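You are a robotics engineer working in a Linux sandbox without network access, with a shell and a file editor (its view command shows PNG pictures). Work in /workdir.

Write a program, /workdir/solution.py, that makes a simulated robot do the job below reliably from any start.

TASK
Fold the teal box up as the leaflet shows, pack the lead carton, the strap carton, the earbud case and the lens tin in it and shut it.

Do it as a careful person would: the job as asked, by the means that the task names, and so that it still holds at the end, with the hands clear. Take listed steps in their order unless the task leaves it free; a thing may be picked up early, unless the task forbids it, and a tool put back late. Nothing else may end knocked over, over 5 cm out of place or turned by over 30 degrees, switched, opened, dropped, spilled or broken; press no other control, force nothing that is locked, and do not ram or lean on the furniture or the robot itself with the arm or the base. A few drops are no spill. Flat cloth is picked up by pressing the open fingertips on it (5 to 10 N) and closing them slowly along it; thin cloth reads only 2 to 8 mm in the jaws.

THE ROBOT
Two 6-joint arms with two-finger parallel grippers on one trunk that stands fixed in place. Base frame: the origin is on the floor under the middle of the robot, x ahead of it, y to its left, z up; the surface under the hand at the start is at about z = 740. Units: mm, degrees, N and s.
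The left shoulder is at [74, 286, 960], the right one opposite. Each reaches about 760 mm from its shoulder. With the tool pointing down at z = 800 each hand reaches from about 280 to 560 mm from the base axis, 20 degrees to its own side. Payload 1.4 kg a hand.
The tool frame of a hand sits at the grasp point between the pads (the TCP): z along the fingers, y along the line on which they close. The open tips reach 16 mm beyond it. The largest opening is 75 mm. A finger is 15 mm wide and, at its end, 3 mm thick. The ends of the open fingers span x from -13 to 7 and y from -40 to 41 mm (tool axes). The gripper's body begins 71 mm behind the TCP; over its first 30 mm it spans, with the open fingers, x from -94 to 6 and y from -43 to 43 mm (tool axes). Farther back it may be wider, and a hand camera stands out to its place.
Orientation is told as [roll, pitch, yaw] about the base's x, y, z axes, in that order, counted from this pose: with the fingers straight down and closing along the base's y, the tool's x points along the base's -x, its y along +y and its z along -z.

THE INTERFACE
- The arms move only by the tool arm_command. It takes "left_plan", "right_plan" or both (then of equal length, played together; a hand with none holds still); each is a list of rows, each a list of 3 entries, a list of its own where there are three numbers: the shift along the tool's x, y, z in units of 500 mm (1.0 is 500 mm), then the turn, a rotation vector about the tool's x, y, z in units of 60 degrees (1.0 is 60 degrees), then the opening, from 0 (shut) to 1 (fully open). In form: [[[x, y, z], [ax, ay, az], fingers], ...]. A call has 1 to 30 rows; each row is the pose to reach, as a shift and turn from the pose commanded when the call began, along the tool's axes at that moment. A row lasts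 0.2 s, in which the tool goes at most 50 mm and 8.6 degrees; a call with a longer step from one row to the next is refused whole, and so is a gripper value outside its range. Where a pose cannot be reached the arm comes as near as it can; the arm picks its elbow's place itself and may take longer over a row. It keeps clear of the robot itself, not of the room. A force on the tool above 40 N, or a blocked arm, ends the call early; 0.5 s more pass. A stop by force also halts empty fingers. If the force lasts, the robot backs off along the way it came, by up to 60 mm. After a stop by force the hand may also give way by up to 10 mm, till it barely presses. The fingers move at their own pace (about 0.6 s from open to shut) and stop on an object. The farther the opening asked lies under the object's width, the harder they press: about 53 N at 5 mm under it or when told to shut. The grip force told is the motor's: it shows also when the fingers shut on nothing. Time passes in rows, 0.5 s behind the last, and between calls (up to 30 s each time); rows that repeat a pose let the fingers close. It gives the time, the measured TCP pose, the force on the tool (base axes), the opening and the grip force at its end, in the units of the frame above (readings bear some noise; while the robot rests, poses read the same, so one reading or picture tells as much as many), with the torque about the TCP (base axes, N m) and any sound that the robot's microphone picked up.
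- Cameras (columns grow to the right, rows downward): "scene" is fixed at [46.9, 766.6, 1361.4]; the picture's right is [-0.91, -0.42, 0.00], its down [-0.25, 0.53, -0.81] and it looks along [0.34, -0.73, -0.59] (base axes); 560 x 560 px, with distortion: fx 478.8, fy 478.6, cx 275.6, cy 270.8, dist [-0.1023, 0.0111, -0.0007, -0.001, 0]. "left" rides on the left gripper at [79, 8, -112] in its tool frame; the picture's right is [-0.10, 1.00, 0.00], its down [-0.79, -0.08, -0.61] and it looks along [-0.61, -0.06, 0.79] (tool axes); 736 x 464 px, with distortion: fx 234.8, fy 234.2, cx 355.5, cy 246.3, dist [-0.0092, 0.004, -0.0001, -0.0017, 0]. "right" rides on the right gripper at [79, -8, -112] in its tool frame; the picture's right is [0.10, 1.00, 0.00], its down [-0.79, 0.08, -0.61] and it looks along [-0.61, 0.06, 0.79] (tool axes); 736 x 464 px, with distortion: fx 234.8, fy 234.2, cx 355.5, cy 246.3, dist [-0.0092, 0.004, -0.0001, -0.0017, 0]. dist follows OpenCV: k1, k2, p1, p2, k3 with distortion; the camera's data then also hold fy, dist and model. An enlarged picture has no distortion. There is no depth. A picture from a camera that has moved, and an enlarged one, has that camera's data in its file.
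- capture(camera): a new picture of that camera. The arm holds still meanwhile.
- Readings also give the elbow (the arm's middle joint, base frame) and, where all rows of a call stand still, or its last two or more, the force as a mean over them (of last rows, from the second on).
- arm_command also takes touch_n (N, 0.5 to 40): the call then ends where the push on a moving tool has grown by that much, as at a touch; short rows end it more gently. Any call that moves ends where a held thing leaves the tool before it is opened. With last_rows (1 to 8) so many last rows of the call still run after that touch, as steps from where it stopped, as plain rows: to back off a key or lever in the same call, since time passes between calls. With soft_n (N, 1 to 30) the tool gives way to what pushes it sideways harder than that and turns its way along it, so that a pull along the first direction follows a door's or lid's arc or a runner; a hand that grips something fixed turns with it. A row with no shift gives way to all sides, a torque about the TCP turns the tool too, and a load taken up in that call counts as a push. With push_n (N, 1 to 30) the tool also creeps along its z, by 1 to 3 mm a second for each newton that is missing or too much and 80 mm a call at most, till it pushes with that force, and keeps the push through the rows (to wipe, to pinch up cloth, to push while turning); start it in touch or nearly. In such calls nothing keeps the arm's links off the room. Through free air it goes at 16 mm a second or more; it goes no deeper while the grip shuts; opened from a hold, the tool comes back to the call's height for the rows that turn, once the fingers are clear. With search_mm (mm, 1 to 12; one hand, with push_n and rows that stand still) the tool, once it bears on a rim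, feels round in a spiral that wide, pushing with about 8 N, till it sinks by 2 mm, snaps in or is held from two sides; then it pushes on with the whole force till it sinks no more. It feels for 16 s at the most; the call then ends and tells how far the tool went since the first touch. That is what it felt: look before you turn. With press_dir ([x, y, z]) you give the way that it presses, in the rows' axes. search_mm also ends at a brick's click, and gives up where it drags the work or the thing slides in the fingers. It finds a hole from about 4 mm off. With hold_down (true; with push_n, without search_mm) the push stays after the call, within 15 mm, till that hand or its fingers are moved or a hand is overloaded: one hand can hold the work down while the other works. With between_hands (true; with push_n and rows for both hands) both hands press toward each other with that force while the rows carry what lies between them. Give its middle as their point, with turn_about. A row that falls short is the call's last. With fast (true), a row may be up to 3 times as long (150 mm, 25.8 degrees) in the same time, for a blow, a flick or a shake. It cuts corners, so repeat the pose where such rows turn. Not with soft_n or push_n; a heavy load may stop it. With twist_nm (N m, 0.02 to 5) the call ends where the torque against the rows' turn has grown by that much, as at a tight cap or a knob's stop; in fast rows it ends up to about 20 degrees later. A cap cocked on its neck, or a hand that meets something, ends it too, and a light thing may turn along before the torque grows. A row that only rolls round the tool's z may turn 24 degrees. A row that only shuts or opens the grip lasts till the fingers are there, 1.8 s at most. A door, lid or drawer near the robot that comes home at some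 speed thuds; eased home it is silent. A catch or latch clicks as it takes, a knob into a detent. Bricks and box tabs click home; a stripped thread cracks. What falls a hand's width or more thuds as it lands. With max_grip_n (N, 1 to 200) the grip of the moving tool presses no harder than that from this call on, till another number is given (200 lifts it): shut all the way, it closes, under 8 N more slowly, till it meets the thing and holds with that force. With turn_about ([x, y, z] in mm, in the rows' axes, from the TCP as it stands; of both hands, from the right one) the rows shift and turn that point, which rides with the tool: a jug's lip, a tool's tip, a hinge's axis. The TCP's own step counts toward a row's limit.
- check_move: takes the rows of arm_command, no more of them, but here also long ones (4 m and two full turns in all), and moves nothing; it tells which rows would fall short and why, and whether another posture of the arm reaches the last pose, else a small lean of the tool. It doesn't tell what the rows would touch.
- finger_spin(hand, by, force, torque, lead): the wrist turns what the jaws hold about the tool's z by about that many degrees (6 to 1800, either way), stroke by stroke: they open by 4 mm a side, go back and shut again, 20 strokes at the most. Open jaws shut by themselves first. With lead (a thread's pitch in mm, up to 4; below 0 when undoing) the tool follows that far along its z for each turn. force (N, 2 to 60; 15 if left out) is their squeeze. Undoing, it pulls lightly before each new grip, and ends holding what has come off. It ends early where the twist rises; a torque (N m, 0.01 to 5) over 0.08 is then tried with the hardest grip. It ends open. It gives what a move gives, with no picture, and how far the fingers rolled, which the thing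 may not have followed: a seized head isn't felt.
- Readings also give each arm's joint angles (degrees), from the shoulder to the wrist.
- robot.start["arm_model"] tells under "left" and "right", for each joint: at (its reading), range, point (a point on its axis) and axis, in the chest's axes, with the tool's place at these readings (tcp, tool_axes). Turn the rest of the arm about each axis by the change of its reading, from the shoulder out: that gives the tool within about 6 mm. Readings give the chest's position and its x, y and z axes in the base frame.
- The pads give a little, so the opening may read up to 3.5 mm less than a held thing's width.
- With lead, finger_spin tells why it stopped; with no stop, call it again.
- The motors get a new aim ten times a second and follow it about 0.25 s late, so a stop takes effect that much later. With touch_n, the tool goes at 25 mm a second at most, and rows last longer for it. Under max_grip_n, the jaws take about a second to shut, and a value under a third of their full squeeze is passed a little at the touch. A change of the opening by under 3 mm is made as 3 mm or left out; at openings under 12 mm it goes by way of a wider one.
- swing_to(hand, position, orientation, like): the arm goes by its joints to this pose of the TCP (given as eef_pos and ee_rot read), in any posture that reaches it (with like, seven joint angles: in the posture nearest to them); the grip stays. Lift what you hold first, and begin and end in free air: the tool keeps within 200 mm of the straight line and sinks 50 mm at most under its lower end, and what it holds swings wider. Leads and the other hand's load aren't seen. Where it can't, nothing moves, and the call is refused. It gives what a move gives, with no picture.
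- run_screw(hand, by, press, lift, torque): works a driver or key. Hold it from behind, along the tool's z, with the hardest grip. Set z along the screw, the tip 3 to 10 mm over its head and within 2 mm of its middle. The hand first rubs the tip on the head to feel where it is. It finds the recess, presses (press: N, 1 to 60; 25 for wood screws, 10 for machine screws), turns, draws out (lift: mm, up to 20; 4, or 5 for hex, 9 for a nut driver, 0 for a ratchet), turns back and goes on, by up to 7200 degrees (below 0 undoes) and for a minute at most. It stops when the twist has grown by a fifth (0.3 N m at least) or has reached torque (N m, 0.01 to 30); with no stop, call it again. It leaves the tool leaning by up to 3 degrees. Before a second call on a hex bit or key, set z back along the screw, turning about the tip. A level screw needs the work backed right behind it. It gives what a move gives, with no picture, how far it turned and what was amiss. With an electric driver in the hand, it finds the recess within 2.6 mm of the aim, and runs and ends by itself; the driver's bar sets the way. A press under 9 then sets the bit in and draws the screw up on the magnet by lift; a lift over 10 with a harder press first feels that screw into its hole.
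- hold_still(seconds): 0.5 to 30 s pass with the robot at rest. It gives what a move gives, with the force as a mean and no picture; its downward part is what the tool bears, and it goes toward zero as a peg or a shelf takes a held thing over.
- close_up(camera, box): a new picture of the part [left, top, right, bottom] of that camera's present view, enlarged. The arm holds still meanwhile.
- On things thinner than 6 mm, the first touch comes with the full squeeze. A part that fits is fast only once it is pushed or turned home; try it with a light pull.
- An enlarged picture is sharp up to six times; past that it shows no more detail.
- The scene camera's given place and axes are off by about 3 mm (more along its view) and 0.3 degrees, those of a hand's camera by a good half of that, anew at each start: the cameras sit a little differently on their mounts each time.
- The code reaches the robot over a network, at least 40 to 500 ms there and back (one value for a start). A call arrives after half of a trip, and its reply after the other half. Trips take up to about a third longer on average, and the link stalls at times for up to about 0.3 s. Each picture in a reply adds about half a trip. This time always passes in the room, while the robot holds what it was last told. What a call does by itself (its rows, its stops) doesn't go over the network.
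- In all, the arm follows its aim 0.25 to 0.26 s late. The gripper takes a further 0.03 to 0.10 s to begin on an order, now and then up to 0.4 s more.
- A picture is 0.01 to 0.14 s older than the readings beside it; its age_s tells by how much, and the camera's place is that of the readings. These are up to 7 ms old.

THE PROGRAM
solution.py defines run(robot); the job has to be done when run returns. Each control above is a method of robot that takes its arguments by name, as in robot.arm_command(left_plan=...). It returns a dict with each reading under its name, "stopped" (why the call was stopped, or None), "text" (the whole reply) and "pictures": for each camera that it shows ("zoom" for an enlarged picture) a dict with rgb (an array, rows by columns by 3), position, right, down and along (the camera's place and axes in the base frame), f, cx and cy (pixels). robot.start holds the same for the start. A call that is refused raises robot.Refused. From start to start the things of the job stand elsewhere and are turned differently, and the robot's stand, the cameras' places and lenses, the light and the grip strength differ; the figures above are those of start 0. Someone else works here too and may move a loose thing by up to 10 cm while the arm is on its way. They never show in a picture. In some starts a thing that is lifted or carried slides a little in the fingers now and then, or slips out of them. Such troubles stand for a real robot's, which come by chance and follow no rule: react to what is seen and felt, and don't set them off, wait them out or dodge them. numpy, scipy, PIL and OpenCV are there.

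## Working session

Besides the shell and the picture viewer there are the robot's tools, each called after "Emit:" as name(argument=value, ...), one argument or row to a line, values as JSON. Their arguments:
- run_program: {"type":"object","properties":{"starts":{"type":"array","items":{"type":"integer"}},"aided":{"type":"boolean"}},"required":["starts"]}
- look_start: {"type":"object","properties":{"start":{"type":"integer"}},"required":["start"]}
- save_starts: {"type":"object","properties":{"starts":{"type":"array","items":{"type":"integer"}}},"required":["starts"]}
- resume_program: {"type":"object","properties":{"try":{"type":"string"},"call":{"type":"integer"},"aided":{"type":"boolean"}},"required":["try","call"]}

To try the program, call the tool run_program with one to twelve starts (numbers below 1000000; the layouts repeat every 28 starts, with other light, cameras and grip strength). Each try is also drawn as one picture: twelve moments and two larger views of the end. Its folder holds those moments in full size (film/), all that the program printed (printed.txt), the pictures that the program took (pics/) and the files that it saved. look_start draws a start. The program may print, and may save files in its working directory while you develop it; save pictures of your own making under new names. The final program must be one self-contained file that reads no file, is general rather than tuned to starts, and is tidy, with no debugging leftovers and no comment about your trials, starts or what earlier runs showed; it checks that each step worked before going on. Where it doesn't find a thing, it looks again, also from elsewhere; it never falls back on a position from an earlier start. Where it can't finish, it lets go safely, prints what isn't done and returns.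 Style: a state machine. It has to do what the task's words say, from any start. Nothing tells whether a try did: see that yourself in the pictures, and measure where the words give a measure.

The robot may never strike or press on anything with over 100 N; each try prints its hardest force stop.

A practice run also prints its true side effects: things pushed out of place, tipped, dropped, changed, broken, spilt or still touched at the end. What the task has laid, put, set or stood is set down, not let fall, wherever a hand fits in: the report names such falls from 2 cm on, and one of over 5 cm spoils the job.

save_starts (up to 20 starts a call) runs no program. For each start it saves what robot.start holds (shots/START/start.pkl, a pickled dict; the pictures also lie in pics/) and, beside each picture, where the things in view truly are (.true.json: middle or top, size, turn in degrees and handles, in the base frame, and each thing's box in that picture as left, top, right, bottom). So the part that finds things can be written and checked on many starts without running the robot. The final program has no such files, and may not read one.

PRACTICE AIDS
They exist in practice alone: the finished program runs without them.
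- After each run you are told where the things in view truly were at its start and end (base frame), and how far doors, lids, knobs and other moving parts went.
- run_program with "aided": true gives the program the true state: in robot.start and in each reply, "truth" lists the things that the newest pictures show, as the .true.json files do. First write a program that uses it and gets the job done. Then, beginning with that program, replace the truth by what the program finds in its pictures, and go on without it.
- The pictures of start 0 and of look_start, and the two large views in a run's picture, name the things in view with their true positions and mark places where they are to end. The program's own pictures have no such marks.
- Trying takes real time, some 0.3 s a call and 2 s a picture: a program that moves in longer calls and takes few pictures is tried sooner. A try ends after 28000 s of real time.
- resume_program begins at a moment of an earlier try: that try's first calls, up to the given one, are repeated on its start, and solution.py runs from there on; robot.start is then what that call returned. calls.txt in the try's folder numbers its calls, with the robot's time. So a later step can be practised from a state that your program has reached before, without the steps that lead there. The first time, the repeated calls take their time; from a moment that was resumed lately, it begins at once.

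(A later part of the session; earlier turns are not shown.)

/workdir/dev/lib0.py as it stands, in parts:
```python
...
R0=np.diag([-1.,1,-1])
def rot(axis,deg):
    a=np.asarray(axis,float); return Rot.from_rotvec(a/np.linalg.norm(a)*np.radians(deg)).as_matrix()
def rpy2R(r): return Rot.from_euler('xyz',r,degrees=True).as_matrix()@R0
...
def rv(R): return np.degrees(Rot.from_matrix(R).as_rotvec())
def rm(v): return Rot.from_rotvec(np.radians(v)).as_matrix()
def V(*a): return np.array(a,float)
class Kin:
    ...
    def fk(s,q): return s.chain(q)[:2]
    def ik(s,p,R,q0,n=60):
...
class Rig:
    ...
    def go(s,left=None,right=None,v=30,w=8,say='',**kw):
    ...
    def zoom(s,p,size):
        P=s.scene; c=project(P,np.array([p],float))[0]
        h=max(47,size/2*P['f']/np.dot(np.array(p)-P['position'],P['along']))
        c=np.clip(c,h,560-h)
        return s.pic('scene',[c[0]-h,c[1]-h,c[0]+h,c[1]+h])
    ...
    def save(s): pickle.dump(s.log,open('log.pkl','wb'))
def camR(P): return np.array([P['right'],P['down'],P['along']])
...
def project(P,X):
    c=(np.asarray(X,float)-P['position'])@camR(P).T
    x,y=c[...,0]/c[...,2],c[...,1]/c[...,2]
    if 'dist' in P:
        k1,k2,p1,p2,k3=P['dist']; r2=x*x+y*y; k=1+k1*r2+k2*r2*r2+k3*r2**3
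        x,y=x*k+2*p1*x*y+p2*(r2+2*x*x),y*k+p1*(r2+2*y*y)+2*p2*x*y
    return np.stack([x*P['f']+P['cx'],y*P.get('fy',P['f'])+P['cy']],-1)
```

Emit:
run_program(
  starts=[2],
  aided=true,
)

```text
start 2: the program ran to its end; ended at 54 s after 54 calls; force stops 0; side effects: none; picture: runs/004_start2/film.png
truly, at the start (base frame, mm): teal box middle [443.0, 135.0, 741.0], turned 21.0 degrees; lead carton middle [640.0, -77.0, 750.0], turned 171.0 degrees; teal box inside top [442.0, 136.0, 743.0], turned 21.0 degrees; strap carton middle [488.0, -340.0, 748.0], turned 154.0 degrees; earbud case middle [401.0, -159.0, 750.0], turned -165.0 degrees; lens tin middle [538.0, -107.0, 749.0], turned 85.0 degrees; teal box left side middle [328.0, 90.0, 741.0], turned to 0.0 degrees (shut 90.0, open 0.0); teal box left back ear middle [291.0, 185.0, 741.0], turned to 0.0 degrees (shut 90.0, open 0.0); teal box left front ear middle [365.0, -6.0, 741.0], turned to -0.0 degrees (shut 90.0, open 0.0); yellow lead middle [437.0, -485.0, 742.0]; teal box inner wall middle [502.0, -17.0, 741.0], turned to -0.0 degrees (shut 90.0, open 0.0); teal box left lid wing middle [264.0, 284.0, 741.0], turned to 0.0 degrees (shut 90.0, open 0.0); teal box back wall middle [405.0, 231.0, 741.0], turned to -0.0 degrees (shut 90.0, open 0.0); teal box front wall middle [480.0, 39.0, 741.0], turned to -0.0 degrees (shut 90.0, open 0.0); teal box wall top middle [491.0, 11.0, 741.0], turned to -0.0 degrees (shut 90.0, open 0.0); small yellow plug middle [557.0, -461.0, 744.0], turned -90.0 degrees
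truly, at the end (base frame, mm): teal box middle [443.0, 135.0, 741.0], turned 21.0 degrees; lead carton middle [640.0, -77.0, 750.0], turned 171.0 degrees; teal box inside top [442.0, 136.0, 743.0], turned 21.0 degrees; strap carton middle [488.0, -340.0, 748.0], turned 154.0 degrees; earbud case middle [401.0, -159.0, 750.0], turned -165.0 degrees; lens tin middle [538.0, -107.0, 749.0], turned 85.0 degrees; teal box left front ear middle [365.0, -6.0, 741.0], turned to -0.0 degrees (shut 90.0, open 0.0); teal box front wall middle [480.0, 39.0, 741.0], turned to -0.0 degrees (shut 90.0, open 0.0); teal box wall top middle [491.0, 11.0, 741.0], turned to -0.0 degrees (shut 90.0, open 0.0); teal box inner wall middle [502.0, -17.0, 741.0], turned to -0.0 degrees (shut 90.0, open 0.0); teal box left side middle [328.0, 90.0, 741.0], turned to 0.0 degrees (shut 90.0, open 0.0); teal box lid flap middle [335.0, 409.0, 741.0], turned to 0.0 degrees (shut 90.0, open 0.0); teal box lid middle [369.0, 322.0, 741.0], turned to -0.0 degrees (shut 90.0, open 0.0); teal box left lid wing middle [264.0, 284.0, 741.0], turned to 0.0 degrees (shut 90.0, open 0.0); teal box right front ear middle [595.0, 84.0, 741.0], turned to -0.0 degrees (shut 90.0, open 0.0); teal box right lid wing middle [473.0, 366.0, 741.0], turned to 0.0 degrees (shut 90.0, open 0.0)
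truly, parts that move: teal box left side turns from 90 (shut) to 0 (open) degrees: 0 at the start, 0 to 0 on the way, 0 at the end; teal box left back ear turns from 90 (shut) to 0 (open) degrees: 0 at the start, 0 to 0 on the way, 0 at the end; teal box left front ear turns from 90 (shut) to 0 (open) degrees: -0 at the start, -0 to -0 on the way, -0 at the end; teal box inner wall turns from 90 (shut) to 0 (open) degrees: -0 at the start, -0 to -0 on the way, -0 at the end; teal box left lid wing turns from 90 (shut) to 0 (open) degrees: 0 at the start, 0 to 0 on the way, 0 at the end; teal box back wall turns from 90 (shut) to 0 (open) degrees: -0 at the start, -0 to -0 on the way, -0 at the end; teal box front wall turns from 90 (shut) to 0 (open) degrees: -0 at the start, -0 to -0 on the way, -0 at the end; teal box wall top turns from 90 (shut) to 0 (open) degrees: -0 at the start, -0 to -0 on the way, -0 at the end
 3.  -1.3] [ 0.5 -0.6 -0.6] F [3.  0.5 1.1] gap 75.0 q [ 0  3 97 79 90  1] 
[10]  l at [426.2 251.9 833.5] off [-3.8  1.9  3.5] [0.5 0.2 0.5] F [-3.9 -0.3  0.3] gap 75.0 q [ 5 37 90 54 90 25] 
[13]  l at [428.9 252.8 822.8] off [-1.1  2.8 -7.2] [0.7 1.2 1. ] F [ 4.8 -0.4 -0.7] gap 75.0 q [ 13  36  94  51  90 -56] 
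[16]  l at [428.5 252.3 822.9] off [-1.5  2.3 -7.1] [0.8 1.1 0.7] F [ 2.6 -0.2 -0.2] gap 0.0 q [ 13  36  95  51  90 -56] 
[19]  l at [429.7 250.2 833.8] off [-0.3  0.2  3.8] [ 0.3 -0.8 -1.1] F [-4.8  1.8  0.2] gap 0.0 q [ 10  37  89  53  90 -16] 
[22]  l at [426.7 250.5 822. ] off [-3.3  0.5 -8. ] [ 0.5  1.6 -1.2] F [ 2.4 -1.  -1.5] gap 0.0 q [ 3 38 92 52 90 42] 
[25]  l at [427.4 250.4 822.5] off [-2.6  0.4 -7.5] [ 0.5  1.3 -0.8] F [ 2.  -0.7 -0.6] gap 75.0 q [ 3 37 92 52 90 42] 
[28]  l at [433.5 148.2 905.2] off [ 3.5 -1.8  5.2] [-0.8 -2.2  1.7] F [-4.8  1.6  0. ] gap 75.0 q [20 38 70 69 90 22] 
[30]  l at [474.5 105.2 859.4] off [ -5.5   5.2 -10.6] [1.5 2.5 2. ] F [ 3.1 -2.3 -0.2] gap 75.0 q [25 39 80 44 89 -3] 
[32]  l at [353.  152.2 897.8] off [ 3.   2.2 -2.2] [ 0.7  0.5 -0.2] F [ 1.9 -0.4 -0.3] gap 75.0 q [ 27   7 116  38  89  -3] 
[34]  l at [406.4 304.6 896.1] off [ 6.4  4.6 -3.9] [ 1.9 -2.3  1.4] F [-4.1  0.7 -0.3] gap 75.0 q [ -7  41  72  82  68 -39] 
[36]  l at [392.4 198.5 844. ] off [-7.6 -1.5 -6. ] [-0.4  2.6  1.4] F [ 3.1 -1.8  0.4] gap 75.0 q [ 23  28 101  53  88 -66] 
[38]  l at [397.9 101.7 843. ] off [-2.1  1.7 -7. ] [ 0.   1.6 -2.2] F [ 2.8 -1.8 -0.9] gap 75.0 q [24 34 92 55 89 82] 
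[40]  l at [431.  144.7 904.8] off [ 1.  -5.3  4.8] [-0.9 -1.1  1.9] F [-3.9  1.3 -0.2] gap 75.0 q [20 39 70 70 90 22] 
[42]  l at [304.3 400.4 947.3] off [ 4.3  0.4 -2.7] [0.5 0.  1.5] F [3.3 1.6 0.2] gap 75.0 q [-19   8 104  68  90 -18] 
[43]  r at [403.9   5.9 902.3] off [3.9 5.9 2.3] [ 2.1 -1.4 -1.2] F [-3.8 -2.2 -1. ] gap 75.0 q [42 59 34 85 89 -2] 
[45]  r at [424.7  73.4 854.7] off [ -5.3  -6.6 -15.3] [-2.2  2.7  0.7] F [5.9 4.5 0.5] gap 75.0 q [46 58 47 59 90  0] 
[47]  r at [418.5 117.3 804.6] off [-11.5 -12.7 -25.4] [-4.   3.7  1. ] F [ 3.   3.2 -1.4] gap 75.0 q [50 50 79 18 92  3] 
[49]  r at [406.4   3.2 842.8] off [ 6.4  3.2 -7.2] [-0.4 -0.3 -2.8] F [ 3.   2.3 -0.6] gap 75.0 q [ 37  35  91  33  68 -46] 
[51]  r at [353.3  51.9 855.9] off [3.3 1.9 5.9] [ 1.6 -0.7  2.2] F [-3.2 -4.3 -0.6] gap 75.0 q [49 44 70 57 97 46] 
[53]  r at [405.8   6.8 906.1] off [5.8 6.8 6.1] [ 1.4 -2.9 -2.3] F [-3.5 -2.4 -1. ] gap 75.0 q [42 59 32 86 91 -1]
```

```bash
cd /workdir; ls runs/004_start2 runs/004_start2/pics | head -20; cat > dev/rect.py <<'E'
import sys; sys.path.insert(0,'dev')
from lib0 import *
L=pickle.load(open('runs/004_start2/log.pkl','rb'))
c=V(443,135,743); B=rot([0,0,1],21)
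S=3
u=np.arange(-170,170,1/S); v=np.arange(-210,350,1/S)
U,W=np.meshgrid(u,v,indexing='ij')
X=c+U[...,None]*B[:,0]+W[...,None]*B[:,1]
out=np.zeros(U.shape+(3,),np.uint8); best=np.full(U.shape,1e9)
for l in L[:8]:
    P=l['P']; px=project(P,X).astype(np.float32)
    im=cv2.remap(P['rgb'],px[...,0],px[...,1],cv2.INTER_CUBIC)
    d=np.abs(px-280).max(-1); m=d<best; out[m]=im[m]; best[m]=d[m]
cv2.imwrite('tmp/blank.png',out[...,::-1])
ims=[l['P']['rgb'][...,::-1] for l in L[8:20:2]]
cv2.imwrite('tmp/a.png',np.vstack([np.hstack(ims[:3]),np.hstack(ims[3:])]))
E
python3 dev/rect.py
```

```text
runs/004_start2:
calls.txt
film
film.png
log.pkl
pics
printed.txt
solution.py

runs/004_start2/pics:
000_left.json
000_left.png
000_right.json
000_right.png
000_scene.json
000_scene.png
002_zoom.json
002_zoom.png
003_zoom.json
003_zoom.png
```

View /workdir/tmp/blank.png

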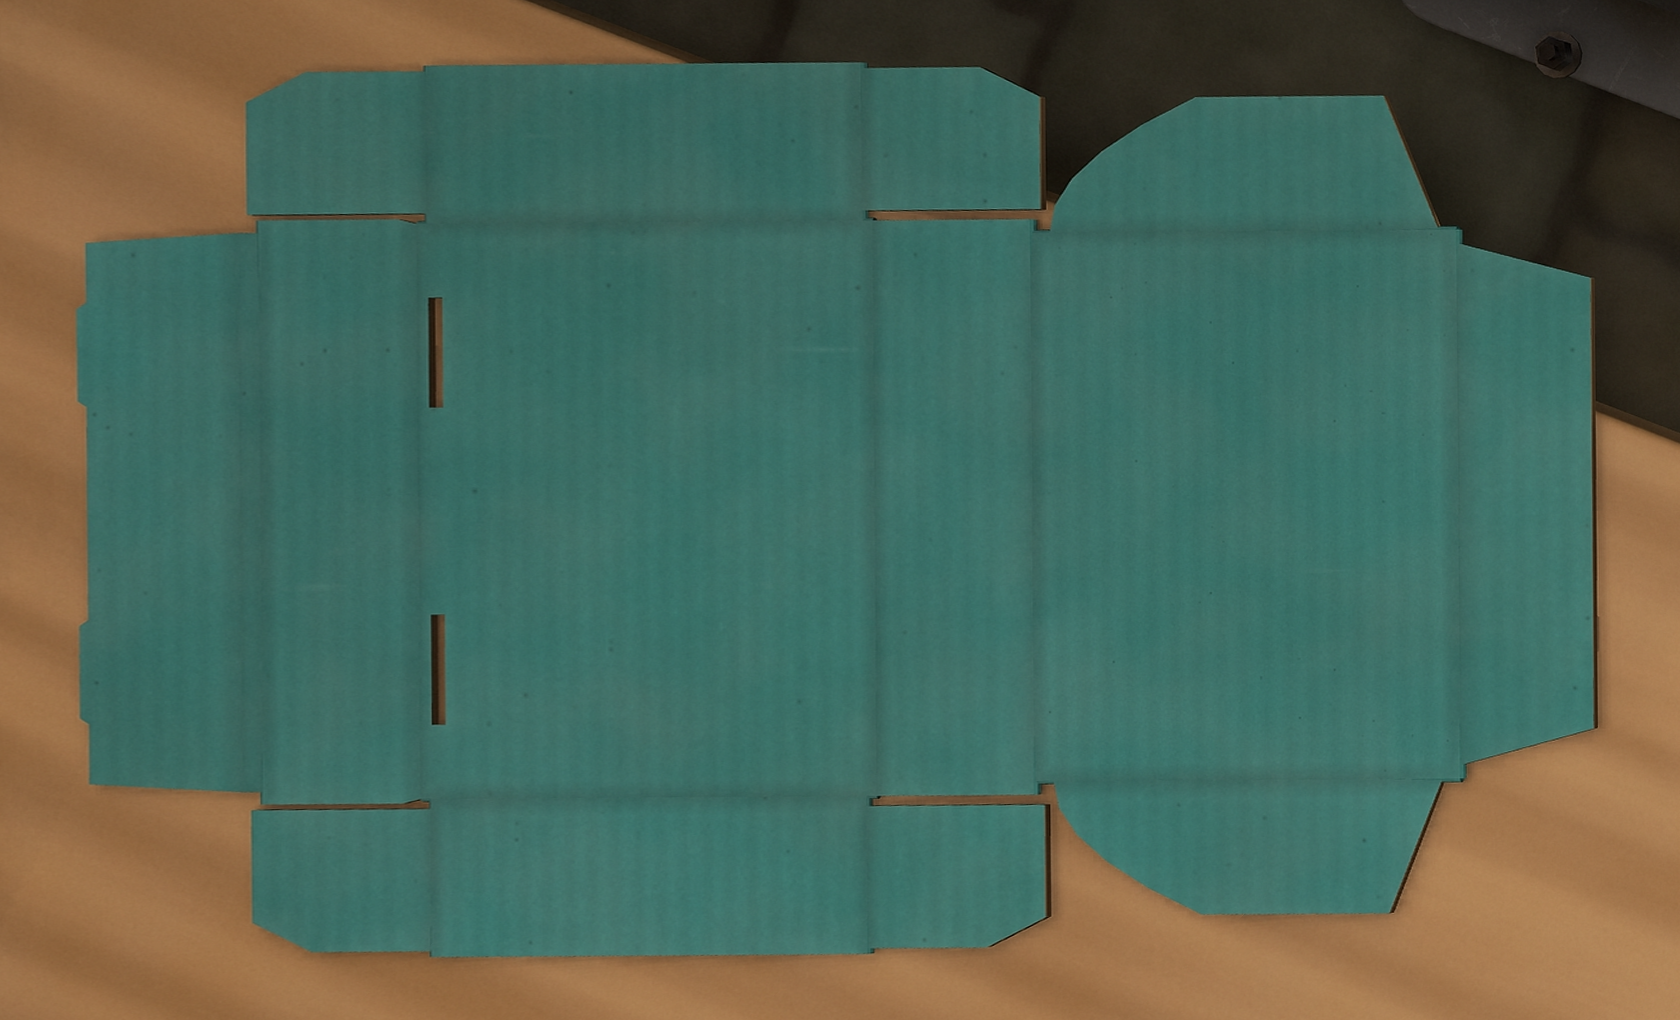

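View /workdir/tmp/a.png

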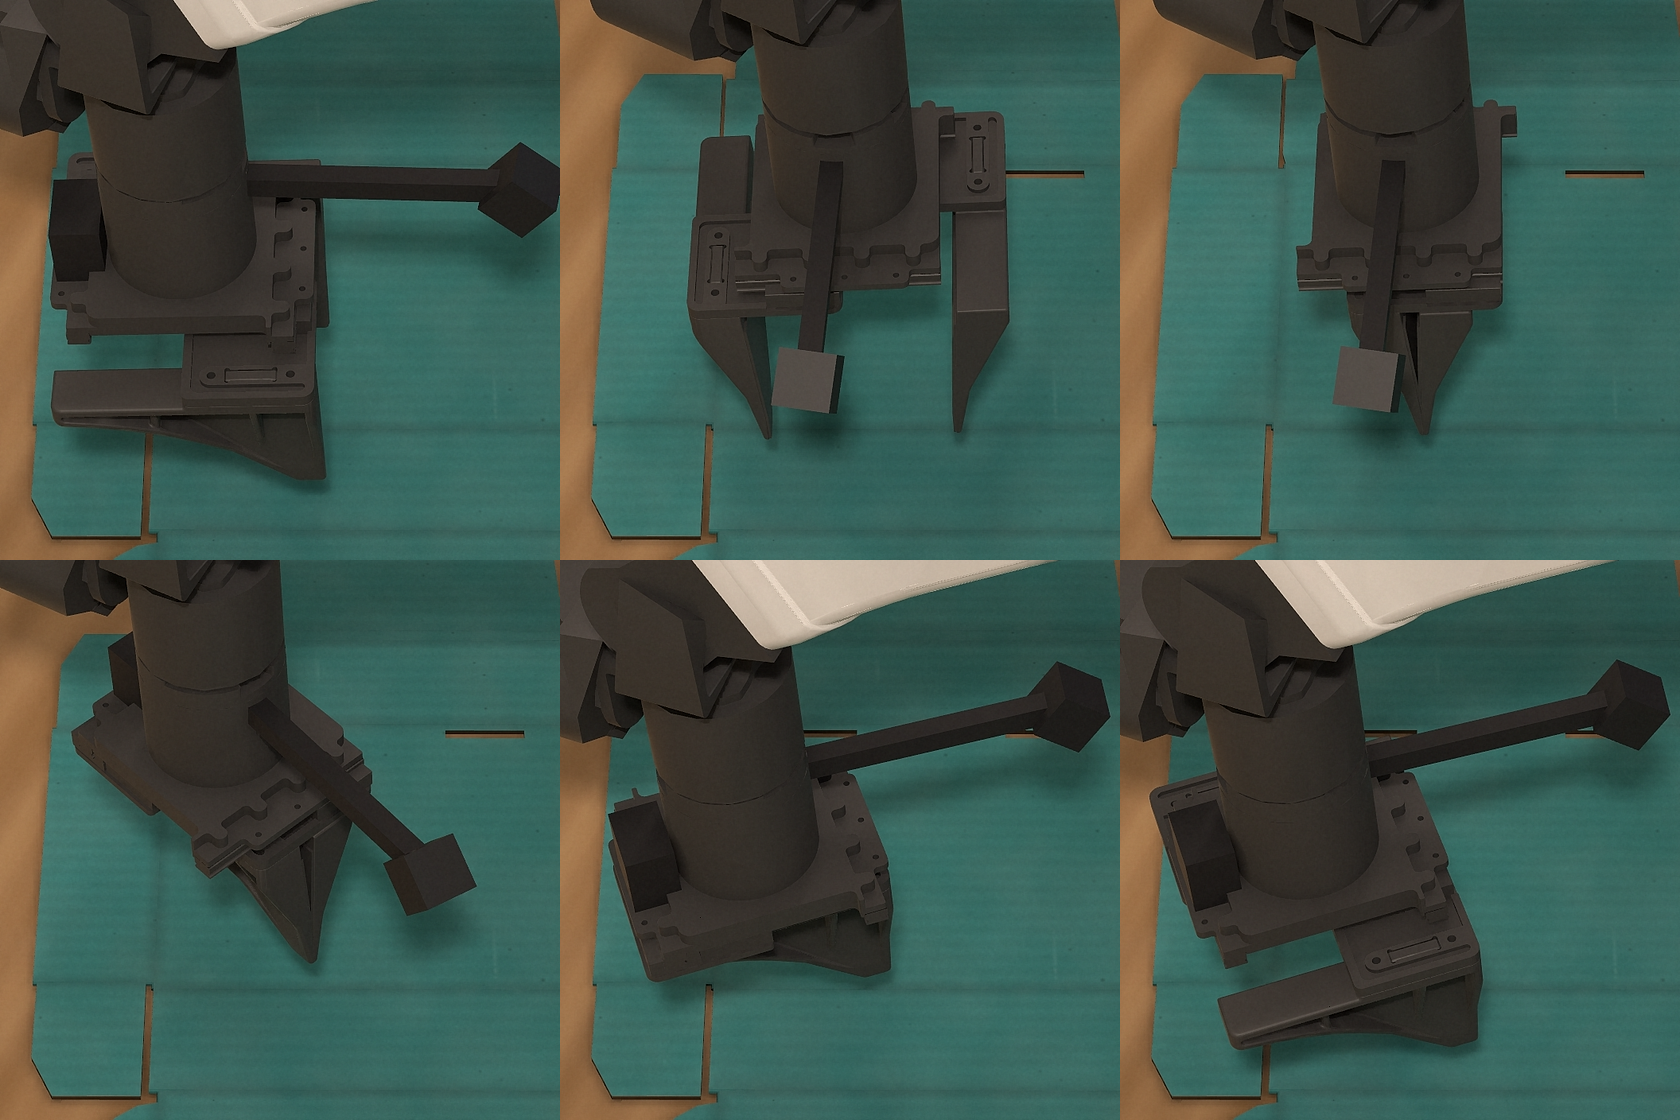

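```bash
cd /workdir; cat > dev/model0.py <<'E'
HALF=[(0,-187.5),(35.5,-187.5),(37,-190.5),(68,-190.5),(70,-187.5),(90.3,-187.5),(93.2,-131),(97,-130),(97,-77),(98.7,-77),(98.7,-132.8),(136.8,-132.8),(146.7,-114.5),(146.7,-73.5),(148.5,-73.5),(148.5,73.5),(146.7,73.5),(146.7,113),(136.8,132.5),(98.7,132.5),(98.7,75),(96,75),(96,129),(92,129),(92,135),(98,136.5),(108.5,141),(118.5,151),(127.5,165),(136.3,183),(136.3,245.7),(92,263),(92,271),(86.5,271),(75,314.5),(0,314.5)]
OUT=np.array(HALF+[(-u,v) for u,v in HALF[-2:0:-1]])
E
cat > dev/t1.py <<'E'
import sys; sys.path.insert(0,'dev')
from lib0 import *
exec(open('dev/model0.py').read())
L=pickle.load(open('runs/004_start2/log.pkl','rb'))
c=V(443,135,743); B=rot([0,0,1],21)
X=c+OUT@B[:,:2].T
ims=[]
for l in L:
    if l['cam']=='scene': continue
    P=l['P']; im=P['rgb'][...,::-1].copy()
    XX=np.concatenate([np.linspace(a,b,8) for a,b in zip(X,np.roll(X,-1,0))])
    ok=(XX-P['position'])@P['along']>20
    for p in project(P,XX[ok]):
        if abs(p).max()<2000: cv2.circle(im,tuple(int(x) for x in p),1,(0,0,255),-1)
    ims.append(im)
ims=[ims[i] for i in (0,2,7,9,15,16)]
cv2.imwrite('tmp/a.png',np.vstack([np.hstack(ims[i:i+2]) for i in (0,2,4)]))
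E
python3 dev/t1.py
```

```text
(no output)
```

View /workdir/tmp/a.png

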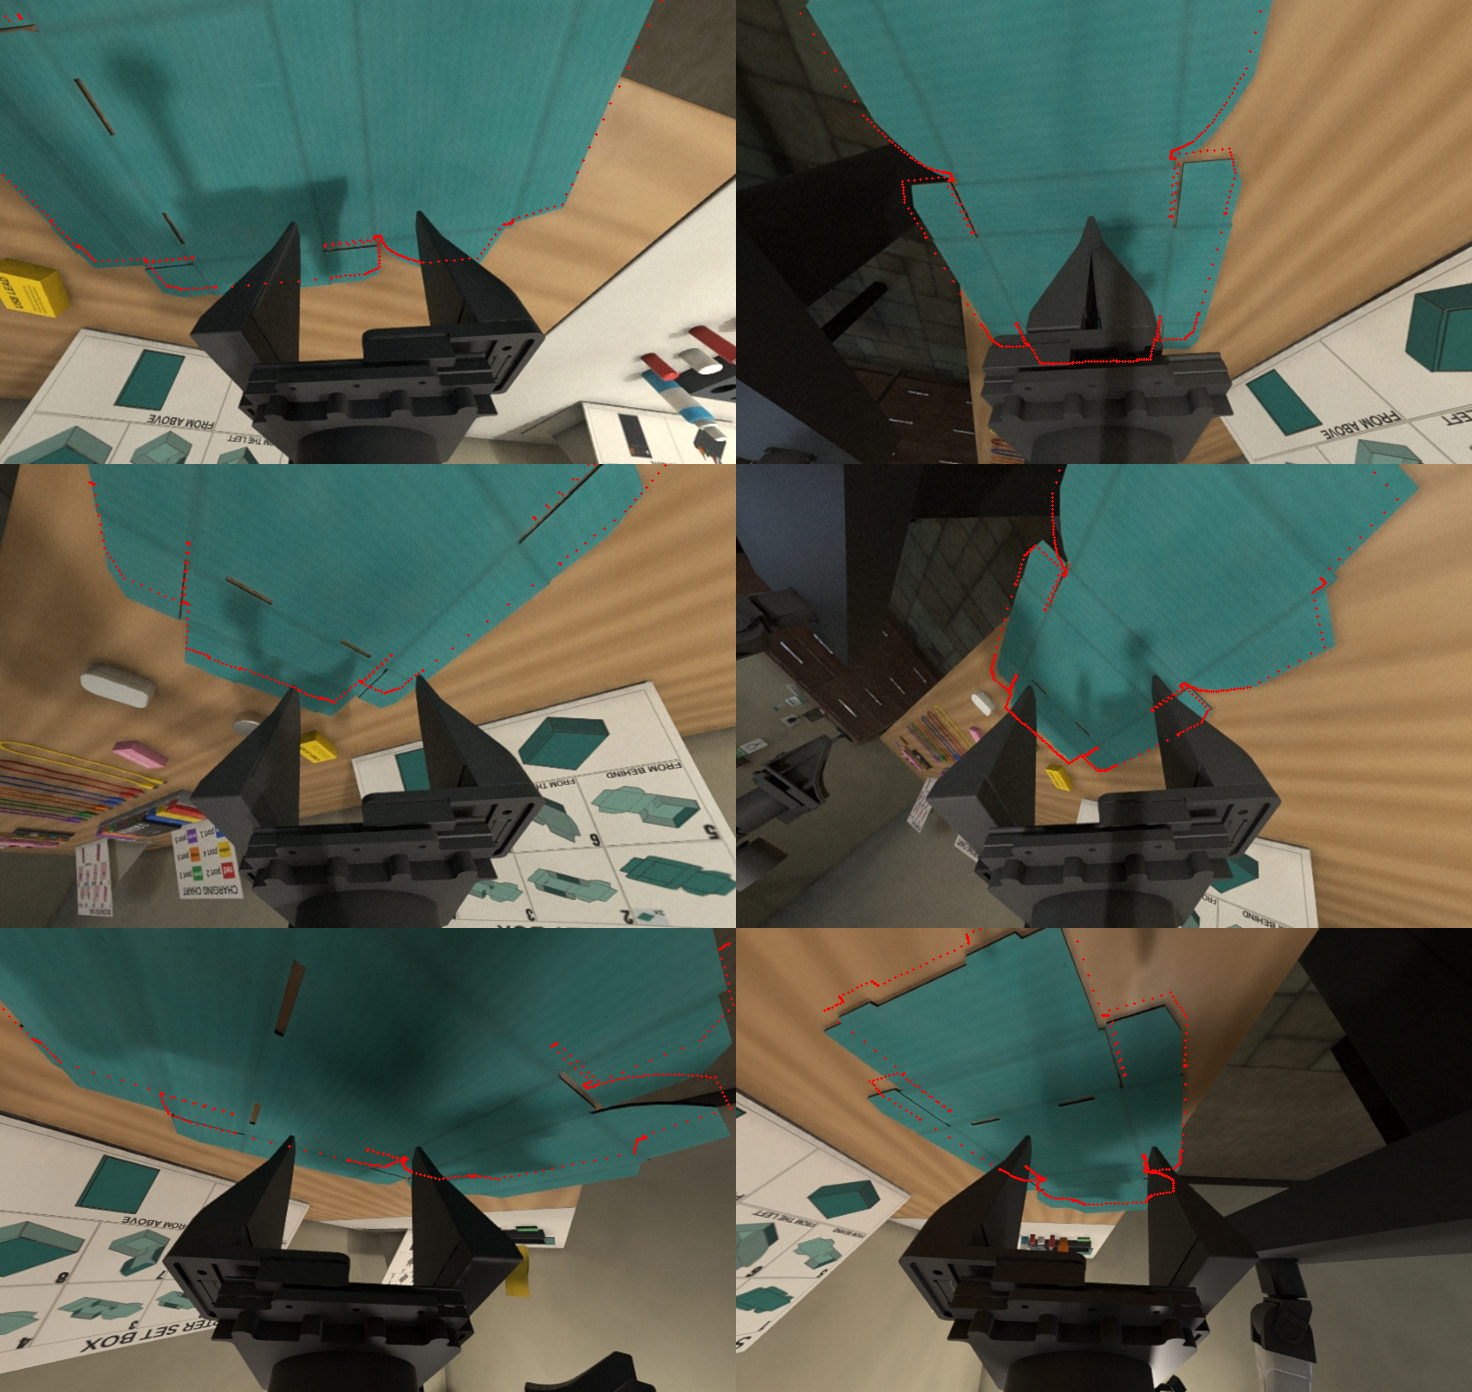

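```bash
cd /workdir; cat > dev/fit0.py <<'E'
from scipy.ndimage import map_coordinates
def tealness(rgb):
    f=cv2.GaussianBlur(rgb.astype(np.float32),(0,0),0.7)
    return ((f[...,1]+f[...,2])/2-f[...,0])/(f.sum(-1)/3+12)
def outline_samples(step=4):
    P=[];N=[]
    for a,b in zip(OUT,np.roll(OUT,-1,0)):
        l=np.linalg.norm(b-a)
        if l<8: continue
        d=(b-a)/l; n=V(d[1],-d[0])
        for t in np.arange(2,l-1.9,step):
            p=a+d*t
            if 95<abs(p[0])<100 and abs(p[1])<134: continue
            P.append(p);N.append(n)
    return np.array(P),np.array(N)
SP,SN=outline_samples()
def fit_flat(P,R,t,prior=None):
    """box frame -> world pose as seen from P's nominal pose"""
    T=tealness(P['rgb']); H,W=T.shape
    X=np.c_[SP,np.zeros(len(SP))]; Nn=np.c_[SN,np.zeros(len(SP))]
    for rad in (30,20,12,6,4,3,3):
        Xw=X@R.T+t; Nw=Nn@R.T
        Xw=Xw-2.9*R[:,2]*((((P['position']-Xw)*Nw).sum(1)>0)*0)[:,None]
        z=(Xw-P['position'])@P['along']
        p=project(P,Xw); 
        tg=project(P,Xw+np.cross(R[:,2],Nw)*0.5)-p; n=np.c_[tg[:,1],-tg[:,0]]; n/=np.linalg.norm(n,axis=1)[:,None]
        n*=np.sign(((project(P,Xw+Nw*.5)-p)*n).sum(1))[:,None]
        ok=(z>20)&(p[:,0]>3)&(p[:,0]<W-3)&(p[:,1]>3)&(p[:,1]<H-3)
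        s=np.arange(-rad-3,rad+3.01,0.5)
        q=p[:,None]+n[:,None]*s[None,:,None]
        prof=map_coordinates(T,[q[...,1],q[...,0]],order=1,mode='nearest')
        br=map_coordinates(P['rgb'][...,0].astype(np.float32),[q[...,1],q[...,0]],order=1,mode='nearest')
        ins=prof>0.22
        cr=ins[:,3:-7]&~ins[:,4:-6]&ins[:,:-10]&(prof[:,10:]<-0.15)
        cost=np.where(cr,np.abs(s[3:-7])[None],1e3); k=cost.argmin(1); ok&=cost.min(1)<1e2
        i=np.arange(len(p)); a,b=prof[i,k+3],prof[i,k+4]
        d=s[k+3]+0.5*(a-0.22)/np.maximum(a-b,1e-6)
        tgt=p+n*d[:,None]
        cen=Xw[ok].mean(0)
        for it in range(4):
            Xw=X@R.T+t; p=project(P,Xw); e=((tgt-p)*n).sum(1)[ok]
            J=[]
            for j in range(6):
                ax=np.eye(3)[j%3]
                dX=ax*0.1 if j<3 else np.cross(ax,Xw-cen)*np.radians(0.1)
                J.append(((project(P,Xw+dX)-p)*n).sum(1)[ok]/0.1)
            J=np.array(J).T; w=1/(1+(e/(rad/4))**2)
            x=np.linalg.solve(J.T@(J*w[:,None])+np.eye(6)*(rad/10)**2*2,J.T@(w*e))
            Q=rm(x[3:]); R=Q@R; t=cen+Q@(t-cen)+x[:3]
    return R,t,ok.sum(),np.median(np.abs(e))
E
cat > dev/t2.py <<'E'
import sys; sys.path.insert(0,'dev')
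from lib0 import *
exec(open('dev/model0.py').read());exec(open('dev/fit0.py').read())
L=pickle.load(open('runs/004_start2/log.pkl','rb'))
c=V(443,135,743); B=rot([0,0,1],21)
for l in L:
    if l['cam']=='scene': continue
    P=l['P']; h=l['cam']
    R,t,n,e=fit_flat(P,B,c)
    # world correction: true = C(nominal)
    C=B@R.T; p=np.array(l['r'][h+'_eef_pos']); Rt=rpy2R(l['r'][h+'_ee_rot'])
    pt=C@(p-t)+c
    q=np.array(l['r'][h+'_joint angles'])[[0,1,3,4,5,6]]
    print(h,n,round(e,2),'dp',pt-p,'dR',rv(C),'dRtool',Rt.T@rv(C),'q',q.round(), 'cam', Rt.T@(P['position']-p))
E
python3 dev/t2.py
```

```text
left 165 0.19 dp [ 2.2  2.6 -1. ] dR [-0.9  2.6 -0.4] dRtool [-0.   2.8  0.5] q [ 5. 37. 90. 54. 90. 25.] cam [  79.9    7.2 -112.9]
left 88 0.22 dp [ 7.8  6.2 -6.7] dR [-1.4  4.7 -0. ] dRtool [4.9 0.4 0.1] q [ 13.  36.  94.  51.  90. -56.] cam [  78.3    6.7 -112.9]
left 159 0.18 dp [ 3.9  6.6 -5.6] dR [-1.6  3.4 -0.4] dRtool [ 3.8 -0.2  0.5] q [ 13.  36.  95.  51.  90. -56.] cam [  78.5    6.9 -113.1]
left 184 0.24 dp [ 2.6  2.4 -1.4] dR [-1.   2.6 -0.9] dRtool [2.  1.9 0.9] q [ 10.  37.  89.  53.  90. -16.] cam [  79.1    6.3 -112.9]
left 151 0.12 dp [ 2.  -0.8 -1.7] dR [-0.6  2.7 -0.6] dRtool [-1.2  2.5  0.6] q [ 3. 38. 92. 52. 90. 42.] cam [  80.2    7.2 -112.8]
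left 163 0.18 dp [ 1.2 -0.5 -2. ] dR [-0.6  2.5 -0.6] dRtool [-1.1  2.3  0.6] q [ 3. 37. 92. 52. 90. 42.] cam [  80.2    7.3 -113. ]
left 234 0.14 dp [ 2.3  7.5 -0.3] dR [-0.3  2.3 -0.6] dRtool [0.3 2.3 0.5] q [20. 38. 70. 69. 90. 22.] cam [  80.5    7.8 -113.1]
left 167 0.11 dp [ 0.2 11.6 -6.3] dR [ 0.6  2.9 -0.5] dRtool [1.  2.9 0.3] q [25. 39. 80. 44. 89. -3.] cam [  77.3    7.9 -111. ]
left 213 0.23 dp [ 1.2 13.4 -6.3] dR [ 0.3  2.7 -1.3] dRtool [1.4 2.5 0.9] q [ 27.   7. 116.  38.  89.  -3.] cam [  78.7    6.6 -112.9]
left 233 0.36 dp [ 7.  -0.2  1.2] dR [-2.   1.7  0.3] dRtool [ 2.6  0.3 -0.6] q [ -7.  41.  72.  82.  68. -39.] cam [  81.1    4.3 -114.9]
left 140 0.15 dp [ 1.2  8.3 -3.7] dR [-0.6  3.5 -0.4] dRtool [ 3.5 -0.5  0.4] q [ 23.  28. 101.  53.  88. -66.] cam [  77.7    9.3 -113.3]
left 218 0.24 dp [ 0.8  9.5 -3.1] dR [ 0.5  2.9 -0.7] dRtool [-2.8  1.1  0.7] q [24. 34. 92. 55. 89. 82.] cam [  80.4    5.8 -112.7]
left 236 0.16 dp [ 1.4  6.8 -0.6] dR [-0.3  2.6 -0.7] dRtool [0.2 2.6 0.6] q [20. 39. 70. 70. 90. 22.] cam [  80.1    8.8 -113.3]
right 266 0.14 dp [ 1.7 -3.3 -3.7] dR [-1.2  0.7 -0.6] dRtool [0.4 1.4 0.6] q [42. 59. 34. 85. 89. -2.] cam [  81.9   -8.7 -114.4]
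right 242 0.2 dp [ 2.  -7.5 -7.7] dR [-2.   1.5 -0.1] dRtool [ 0.3  2.4 -0. ] q [46. 58. 47. 59. 90.  0.] cam [  79.1   -7.9 -110.9]
right 201 0.13 dp [  3.2  -9.4 -12.1] dR [-2.5  1.7  0.3] dRtool [ 0.2  3.  -0.6] q [50. 50. 79. 18. 92.  3.] cam [  74.3   -7.6 -109.5]
right 271 0.12 dp [ 0.5 -3.9 -5.5] dR [-1.4  1.7 -0.4] dRtool [-1.2  1.5  1.1] q [ 37.  35.  91.  33.  68. -46.] cam [  80.8   -8.  -113.6]
right 265 0.17 dp [ 4.7 -6.4 -4.4] dR [-1.9  1.  -0.2] dRtool [ 1.9  1.1 -0.1] q [49. 44. 70. 57. 97. 46.] cam [  80.1   -8.4 -112.8]
right 268 0.14 dp [ 0.2 -3.2 -3.1] dR [-1.5  0.8 -0.5] dRtool [0.6 1.6 0.4] q [42. 59. 32. 86. 91. -1.] cam [  81.   -10.8 -113.5]
```

```bash
cd /workdir; cat > dev/t2.py <<'E'
import sys; sys.path.insert(0,'dev')
from lib0 import *
exec(open('dev/model0.py').read());exec(open('dev/fit0.py').read())
L=pickle.load(open('runs/004_start2/log.pkl','rb'))
S=pickle.load(open('shots/2/start.pkl','rb'))
c=V(443,135,743); B=rot([0,0,1],21)
M={}
for h in('left','right'):
    P=S['pictures'][h]; p=V(*S[h+'_eef_pos']); Rt=rpy2R(S[h+'_ee_rot'])
    M[h]=(Rt.T@(P['position']-p),Rt.T@camR(P).T); print(M[h][0]); print(np.round(M[h][1],3).tolist())
for l in L:
    if l['cam']=='scene': continue
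    P=l['P']; h=l['cam']; K=Kin(S['arm_model'][h])
    R,t,n,e=fit_flat(P,B,c)
    C=B@R.T; Rt=camR(P).T@M[h][1].T; p=P['position']-Rt@M[h][0]
    pt=C@(p-t)+c
    q=np.array(l['r'][h+'_joint angles'])[[0,1,3,4,5,6]]
    q1,_=K.ik(p,Rt,q); q2,_=K.ik(pt,C@Rt,q)
    print(h,'dp',pt-p,'dR',rv(C),'q',q.round(),'settle',q1-q,'dq',q2-q1,'fk',K.fk(q)[0]-l['r'][h+'_eef_pos'])
E
python3 dev/t2.py
```

```text
[  80.     6.8 -112.9]
[[-0.099, -0.787, -0.609], [0.995, -0.079, -0.06], [-0.001, -0.612, 0.791]]
[  79.2   -9.  -112.2]
[[0.096, -0.788, -0.608], [0.995, 0.075, 0.06], [-0.002, -0.611, 0.791]]
left dp [ 2.2  2.6 -1. ] dR [-0.9  2.6 -0.4] q [ 5. 37. 90. 54. 90. 25.] settle [-0.1 -0.  -0.   0.1  0.1 -0. ] dq [-0.8  3.  -4.2  3.8 -1.1 -1.3] fk [ 0.1 -0.1 -0.2]
left dp [ 7.8  6.2 -6.7] dR [-1.4  4.7 -0. ] q [ 13.  36.  94.  51.  90. -56.] settle [ 0.2  0.3 -0.3  0.2 -0.   0.1] dq [-2.   5.7 -7.8  6.4 -2.2 -2.2] fk [-0.1 -0.   0.3]
left dp [ 3.9  6.6 -5.5] dR [-1.6  3.4 -0.4] q [ 13.  36.  95.  51.  90. -56.] settle [ 0.2  0.2 -0.4  0.2  0.   0.2] dq [-1.9  3.5 -4.5  4.  -2.1 -2.5] fk [-0.2 -0.   0. ]
left dp [ 2.6  2.4 -1.4] dR [-1.   2.6 -0.9] q [ 10.  37.  89.  53.  90. -16.] settle [ 0.   0.2 -0.4  0.2  0.1  0.1] dq [-0.8  2.8 -4.   3.7 -1.4 -1.8] fk [-0.4 -0.3 -0.3]
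left dp [ 2.  -0.8 -1.7] dR [-0.6  2.7 -0.6] q [ 3. 38. 92. 52. 90. 42.] settle [-0.  -0.1  0.2 -0.1  0.1  0. ] dq [-0.1  3.1 -4.3  3.9 -0.7 -0.7] fk [-0.3 -0.  -0.3]
left dp [ 1.2 -0.5 -2. ] dR [-0.6  2.5 -0.6] q [ 3. 37. 92. 52. 90. 42.] settle [-0.  -0.1  0.1 -0.   0.1 -0. ] dq [-0.2  2.8 -3.8  3.4 -0.7 -0.8] fk [-0.  -0.2  0.1]
left dp [ 2.2  7.5 -0.2] dR [-0.3  2.3 -0.6] q [20. 38. 70. 69. 90. 22.] settle [ 0.   0.4 -0.3  0.8  0.  -0.5] dq [-1.4  2.3 -3.4  3.2 -1.1 -1.9] fk [-0.  -0.3 -0. ]
left dp [ 0.2 11.5 -6.5] dR [ 0.6  2.9 -0.5] q [25. 39. 80. 44. 89. -3.] settle [ 0.   0.3 -0.5 -0.5 -0.1 -0.6] dq [-1.6  2.1 -2.4  3.2 -1.2 -1.8] fk [-0.1 -0.5  0.3]
left dp [ 1.2 13.4 -6.4] dR [ 0.3  2.7 -1.3] q [ 27.   7. 116.  38.  89.  -3.] settle [ 0.1  0.3 -0.4  0.1 -0.1 -0. ] dq [-2.8  1.7 -0.7  1.7 -2.1 -3.6] fk [-0.1  0.3  0.1]
left dp [ 7.  -0.2  1.4] dR [-2.   1.7  0.3] q [ -7.  41.  72.  82.  68. -39.] settle [ 0.1  0.2 -0.3  1.5 -0.2 -0.5] dq [-0.5  3.9 -5.9  4.1 -1.6 -0.9] fk [-0.1 -0.1  0.1]
left dp [ 1.2  8.3 -3.9] dR [-0.6  3.5 -0.4] q [ 23.  28. 101.  53.  88. -66.] settle [ 0.3  0.2 -0.4 -0.4  0.4 -0.1] dq [-2.   2.5 -2.8  3.4 -1.7 -2.5] fk [-0.  -0.1  0.1]
left dp [ 0.8  9.5 -3.1] dR [ 0.5  2.9 -0.7] q [24. 34. 92. 55. 89. 82.] settle [ 0.  -0.2  0.3 -0.1  0.1  0.9] dq [-1.6  2.4 -2.8  3.4 -0.6 -2.3] fk [ 0.2 -0.3  0.3]
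left dp [ 1.4  6.8 -0.5] dR [-0.3  2.6 -0.7] q [20. 39. 70. 70. 90. 22.] settle [-0.   0.2 -0.2  0.4  0.  -0.8] dq [-1.3  2.5 -3.6  3.5 -1.1 -2. ] fk [-0.3  0.  -0. ]
right dp [ 1.7 -3.3 -3.6] dR [-1.2  0.7 -0.6] q [42. 59. 34. 85. 89. -2.] settle [ 0.1 -0.5  0.8  0.4 -0.  -0.2] dq [-0.3  2.5 -3.8  2.6  0.4  0.3] fk [-0.  -0.5 -0.3]
right dp [ 2.  -7.5 -7.8] dR [-2.   1.5 -0.1] q [46. 58. 47. 59. 90.  0.] settle [ 0.  -0.5  1.1 -1.2  0.1  0.2] dq [-0.6  2.6 -3.4  3.2  0.1 -0.6] fk [-0.3  0.5  0.3]
right dp [  3.3  -9.1 -12.5] dR [-2.5  1.7  0.3] q [50. 50. 79. 18. 92.  3.] settle [ 0.1 -0.4  0.4 -2.3  0.3  0.3] dq [-0.9  2.2 -2.4  3.1 -0.4 -1.2] fk [-0.4 -0.2 -0.3]
right dp [ 0.5 -3.8 -5.3] dR [-1.4  1.7 -0.4] q [ 37.  35.  91.  33.  68. -46.] settle [ 0.  -0.5  0.7  0.4 -0.4 -1. ] dq [-0.4  1.8 -2.1  2.6  0.1 -0.1] fk [ 0.5 -0.2  0.4]
right dp [ 4.7 -6.4 -4.3] dR [-1.9  1.  -0.2] q [49. 44. 70. 57. 97. 46.] settle [-0.   0.   0.   0.5  0.2  0.8] dq [-0.8  2.1 -2.6  2.6  0.5 -0.6] fk [-0.5  0.1  0.1]
right dp [ 0.2 -3.2 -3. ] dR [-1.5  0.8 -0.5] q [42. 59. 32. 86. 91. -1.] settle [ 0.  -0.4  0.9  0.2 -0.1 -1. ] dq [-0.1  2.7 -4.2  2.2  0.6  0.4] fk [-0.2  0.2  0.1]
```

```bash
cd /workdir; cat > dev/t3.py <<'E'
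import sys,json; sys.path.insert(0,'dev')
from lib0 import *
D={}
for s in range(28):
    T={}
    for c in ['scene','left','right']:
        for t in json.load(open(f'shots/{s}/pics/000_{c}.true.json'))['things']: T[t['name']]=t
    b=T['teal box']; B=rot([0,0,1],b['yaw']); c=V(*b['centre']); c[2]=740
    for k,t in T.items():
        if 'pivot' in t: D.setdefault(k,[]).append(np.r_[B.T@(t['pivot']-c),B.T@(t['centre']-c),B.T@t['axis'],B.T@(t.get('handles',[t['centre']])[0]-c),t['shut_open']])
for k,v in sorted(D.items()): print(k[9:],len(v),np.mean(v,0))
E
python3 dev/t3.py
cat > dev/e2.py <<'E'
def run(robot):
    G=Rig(robot); G.scene=P=robot.start['pictures']['scene']
    G.go(left=[(V(330,250,980),R0)],right=[(V(300,-300,1000),R0)])
    p=V(470,230,900); d=p-P['position']; d/=np.linalg.norm(d)
    z=V(0,0,-1)-d*(-d[2]); z/=np.linalg.norm(z)
    for x,gs in ((-d,(1,0)),(np.cross(d,z),(0,1))):
        if x[0]>0 and abs(x@d)<.5: x=-x
        R=np.c_[x,np.cross(z,x),z]
        for g in gs:
            G.go(left=[(p,R,g)]*6); G.zoom(p-z*30,150)
    G.save()
E
cat dev/lib0.py dev/e2.py > solution.py
```

```text
back wall 26 [  0.   76.5   1.3  -0.1 103.2   1.3   1.   -0.    0.   -0.1 103.2   1.3  90.    0. ]
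front wall 26 [  -0.   -76.8    1.3   -0.1 -103.2    1.2   -1.     0.     0.    -0.1 -103.2    1.2   90.     0. ]
inner wall 25 [   0.1 -136.3    1.2    0.  -162.6    1.2   -1.    -0.     0.    -0.  -180.8    1.2   90.     0. ]
left back ear 26 [-123.7   73.1    1.2 -123.1  102.5    1.2    1.    -0.     0.  -112.5  125.2    1.2   90.     0. ]
left front ear 26 [-123.7  -73.3    1.3 -123.  -102.6    1.3   -1.     0.     0.  -112.4 -125.2    1.3   90.     0. ]
left lid wing 19 [ -92.2  201.2    1.  -112.3  204.4    1.     0.     1.     0.  -129.2  217.     1.    90.     0. ]
left side 26 [ -96.6   -0.1    1.2 -123.2   -0.     1.2    0.     1.     0.  -123.2   -0.     1.2   90.     0. ]
lid 12 [  0.1 129.7   1.    0.2 201.2   1.    1.   -0.    0.    0.2 201.2   1.   90.    0. ]
lid flap 4 [ -0.1 272.6   1.5   0.1 294.7   1.    1.   -0.    0.    0.2 309.2   1.   90.    0. ]
right back ear 3 [124.   71.9   1.7 123.4 101.5   1.7   1.   -0.    0.  119.2 124.3   1.7  90.    0. ]
right front ear 9 [ 123.5  -73.8    1.6  122.8 -103.     1.7   -1.     0.     0.   118.5 -125.7    1.7   90.     0. ]
right lid wing 2 [ 93.2 200.5   1.  113.1 203.7   1.   -0.   -1.    0.  130.1 215.7   1.   90.    0. ]
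right side 13 [ 96.4  -0.2   1.3 123.2  -0.2   1.3  -0.   -1.    0.  123.2  -0.2   1.3  90.    0. ]
wall top 26 [  -0.1 -129.7    1.2    0.1 -133.1    1.2   -1.     0.     0.     0.1 -133.1    1.2   90.     0. ]
```

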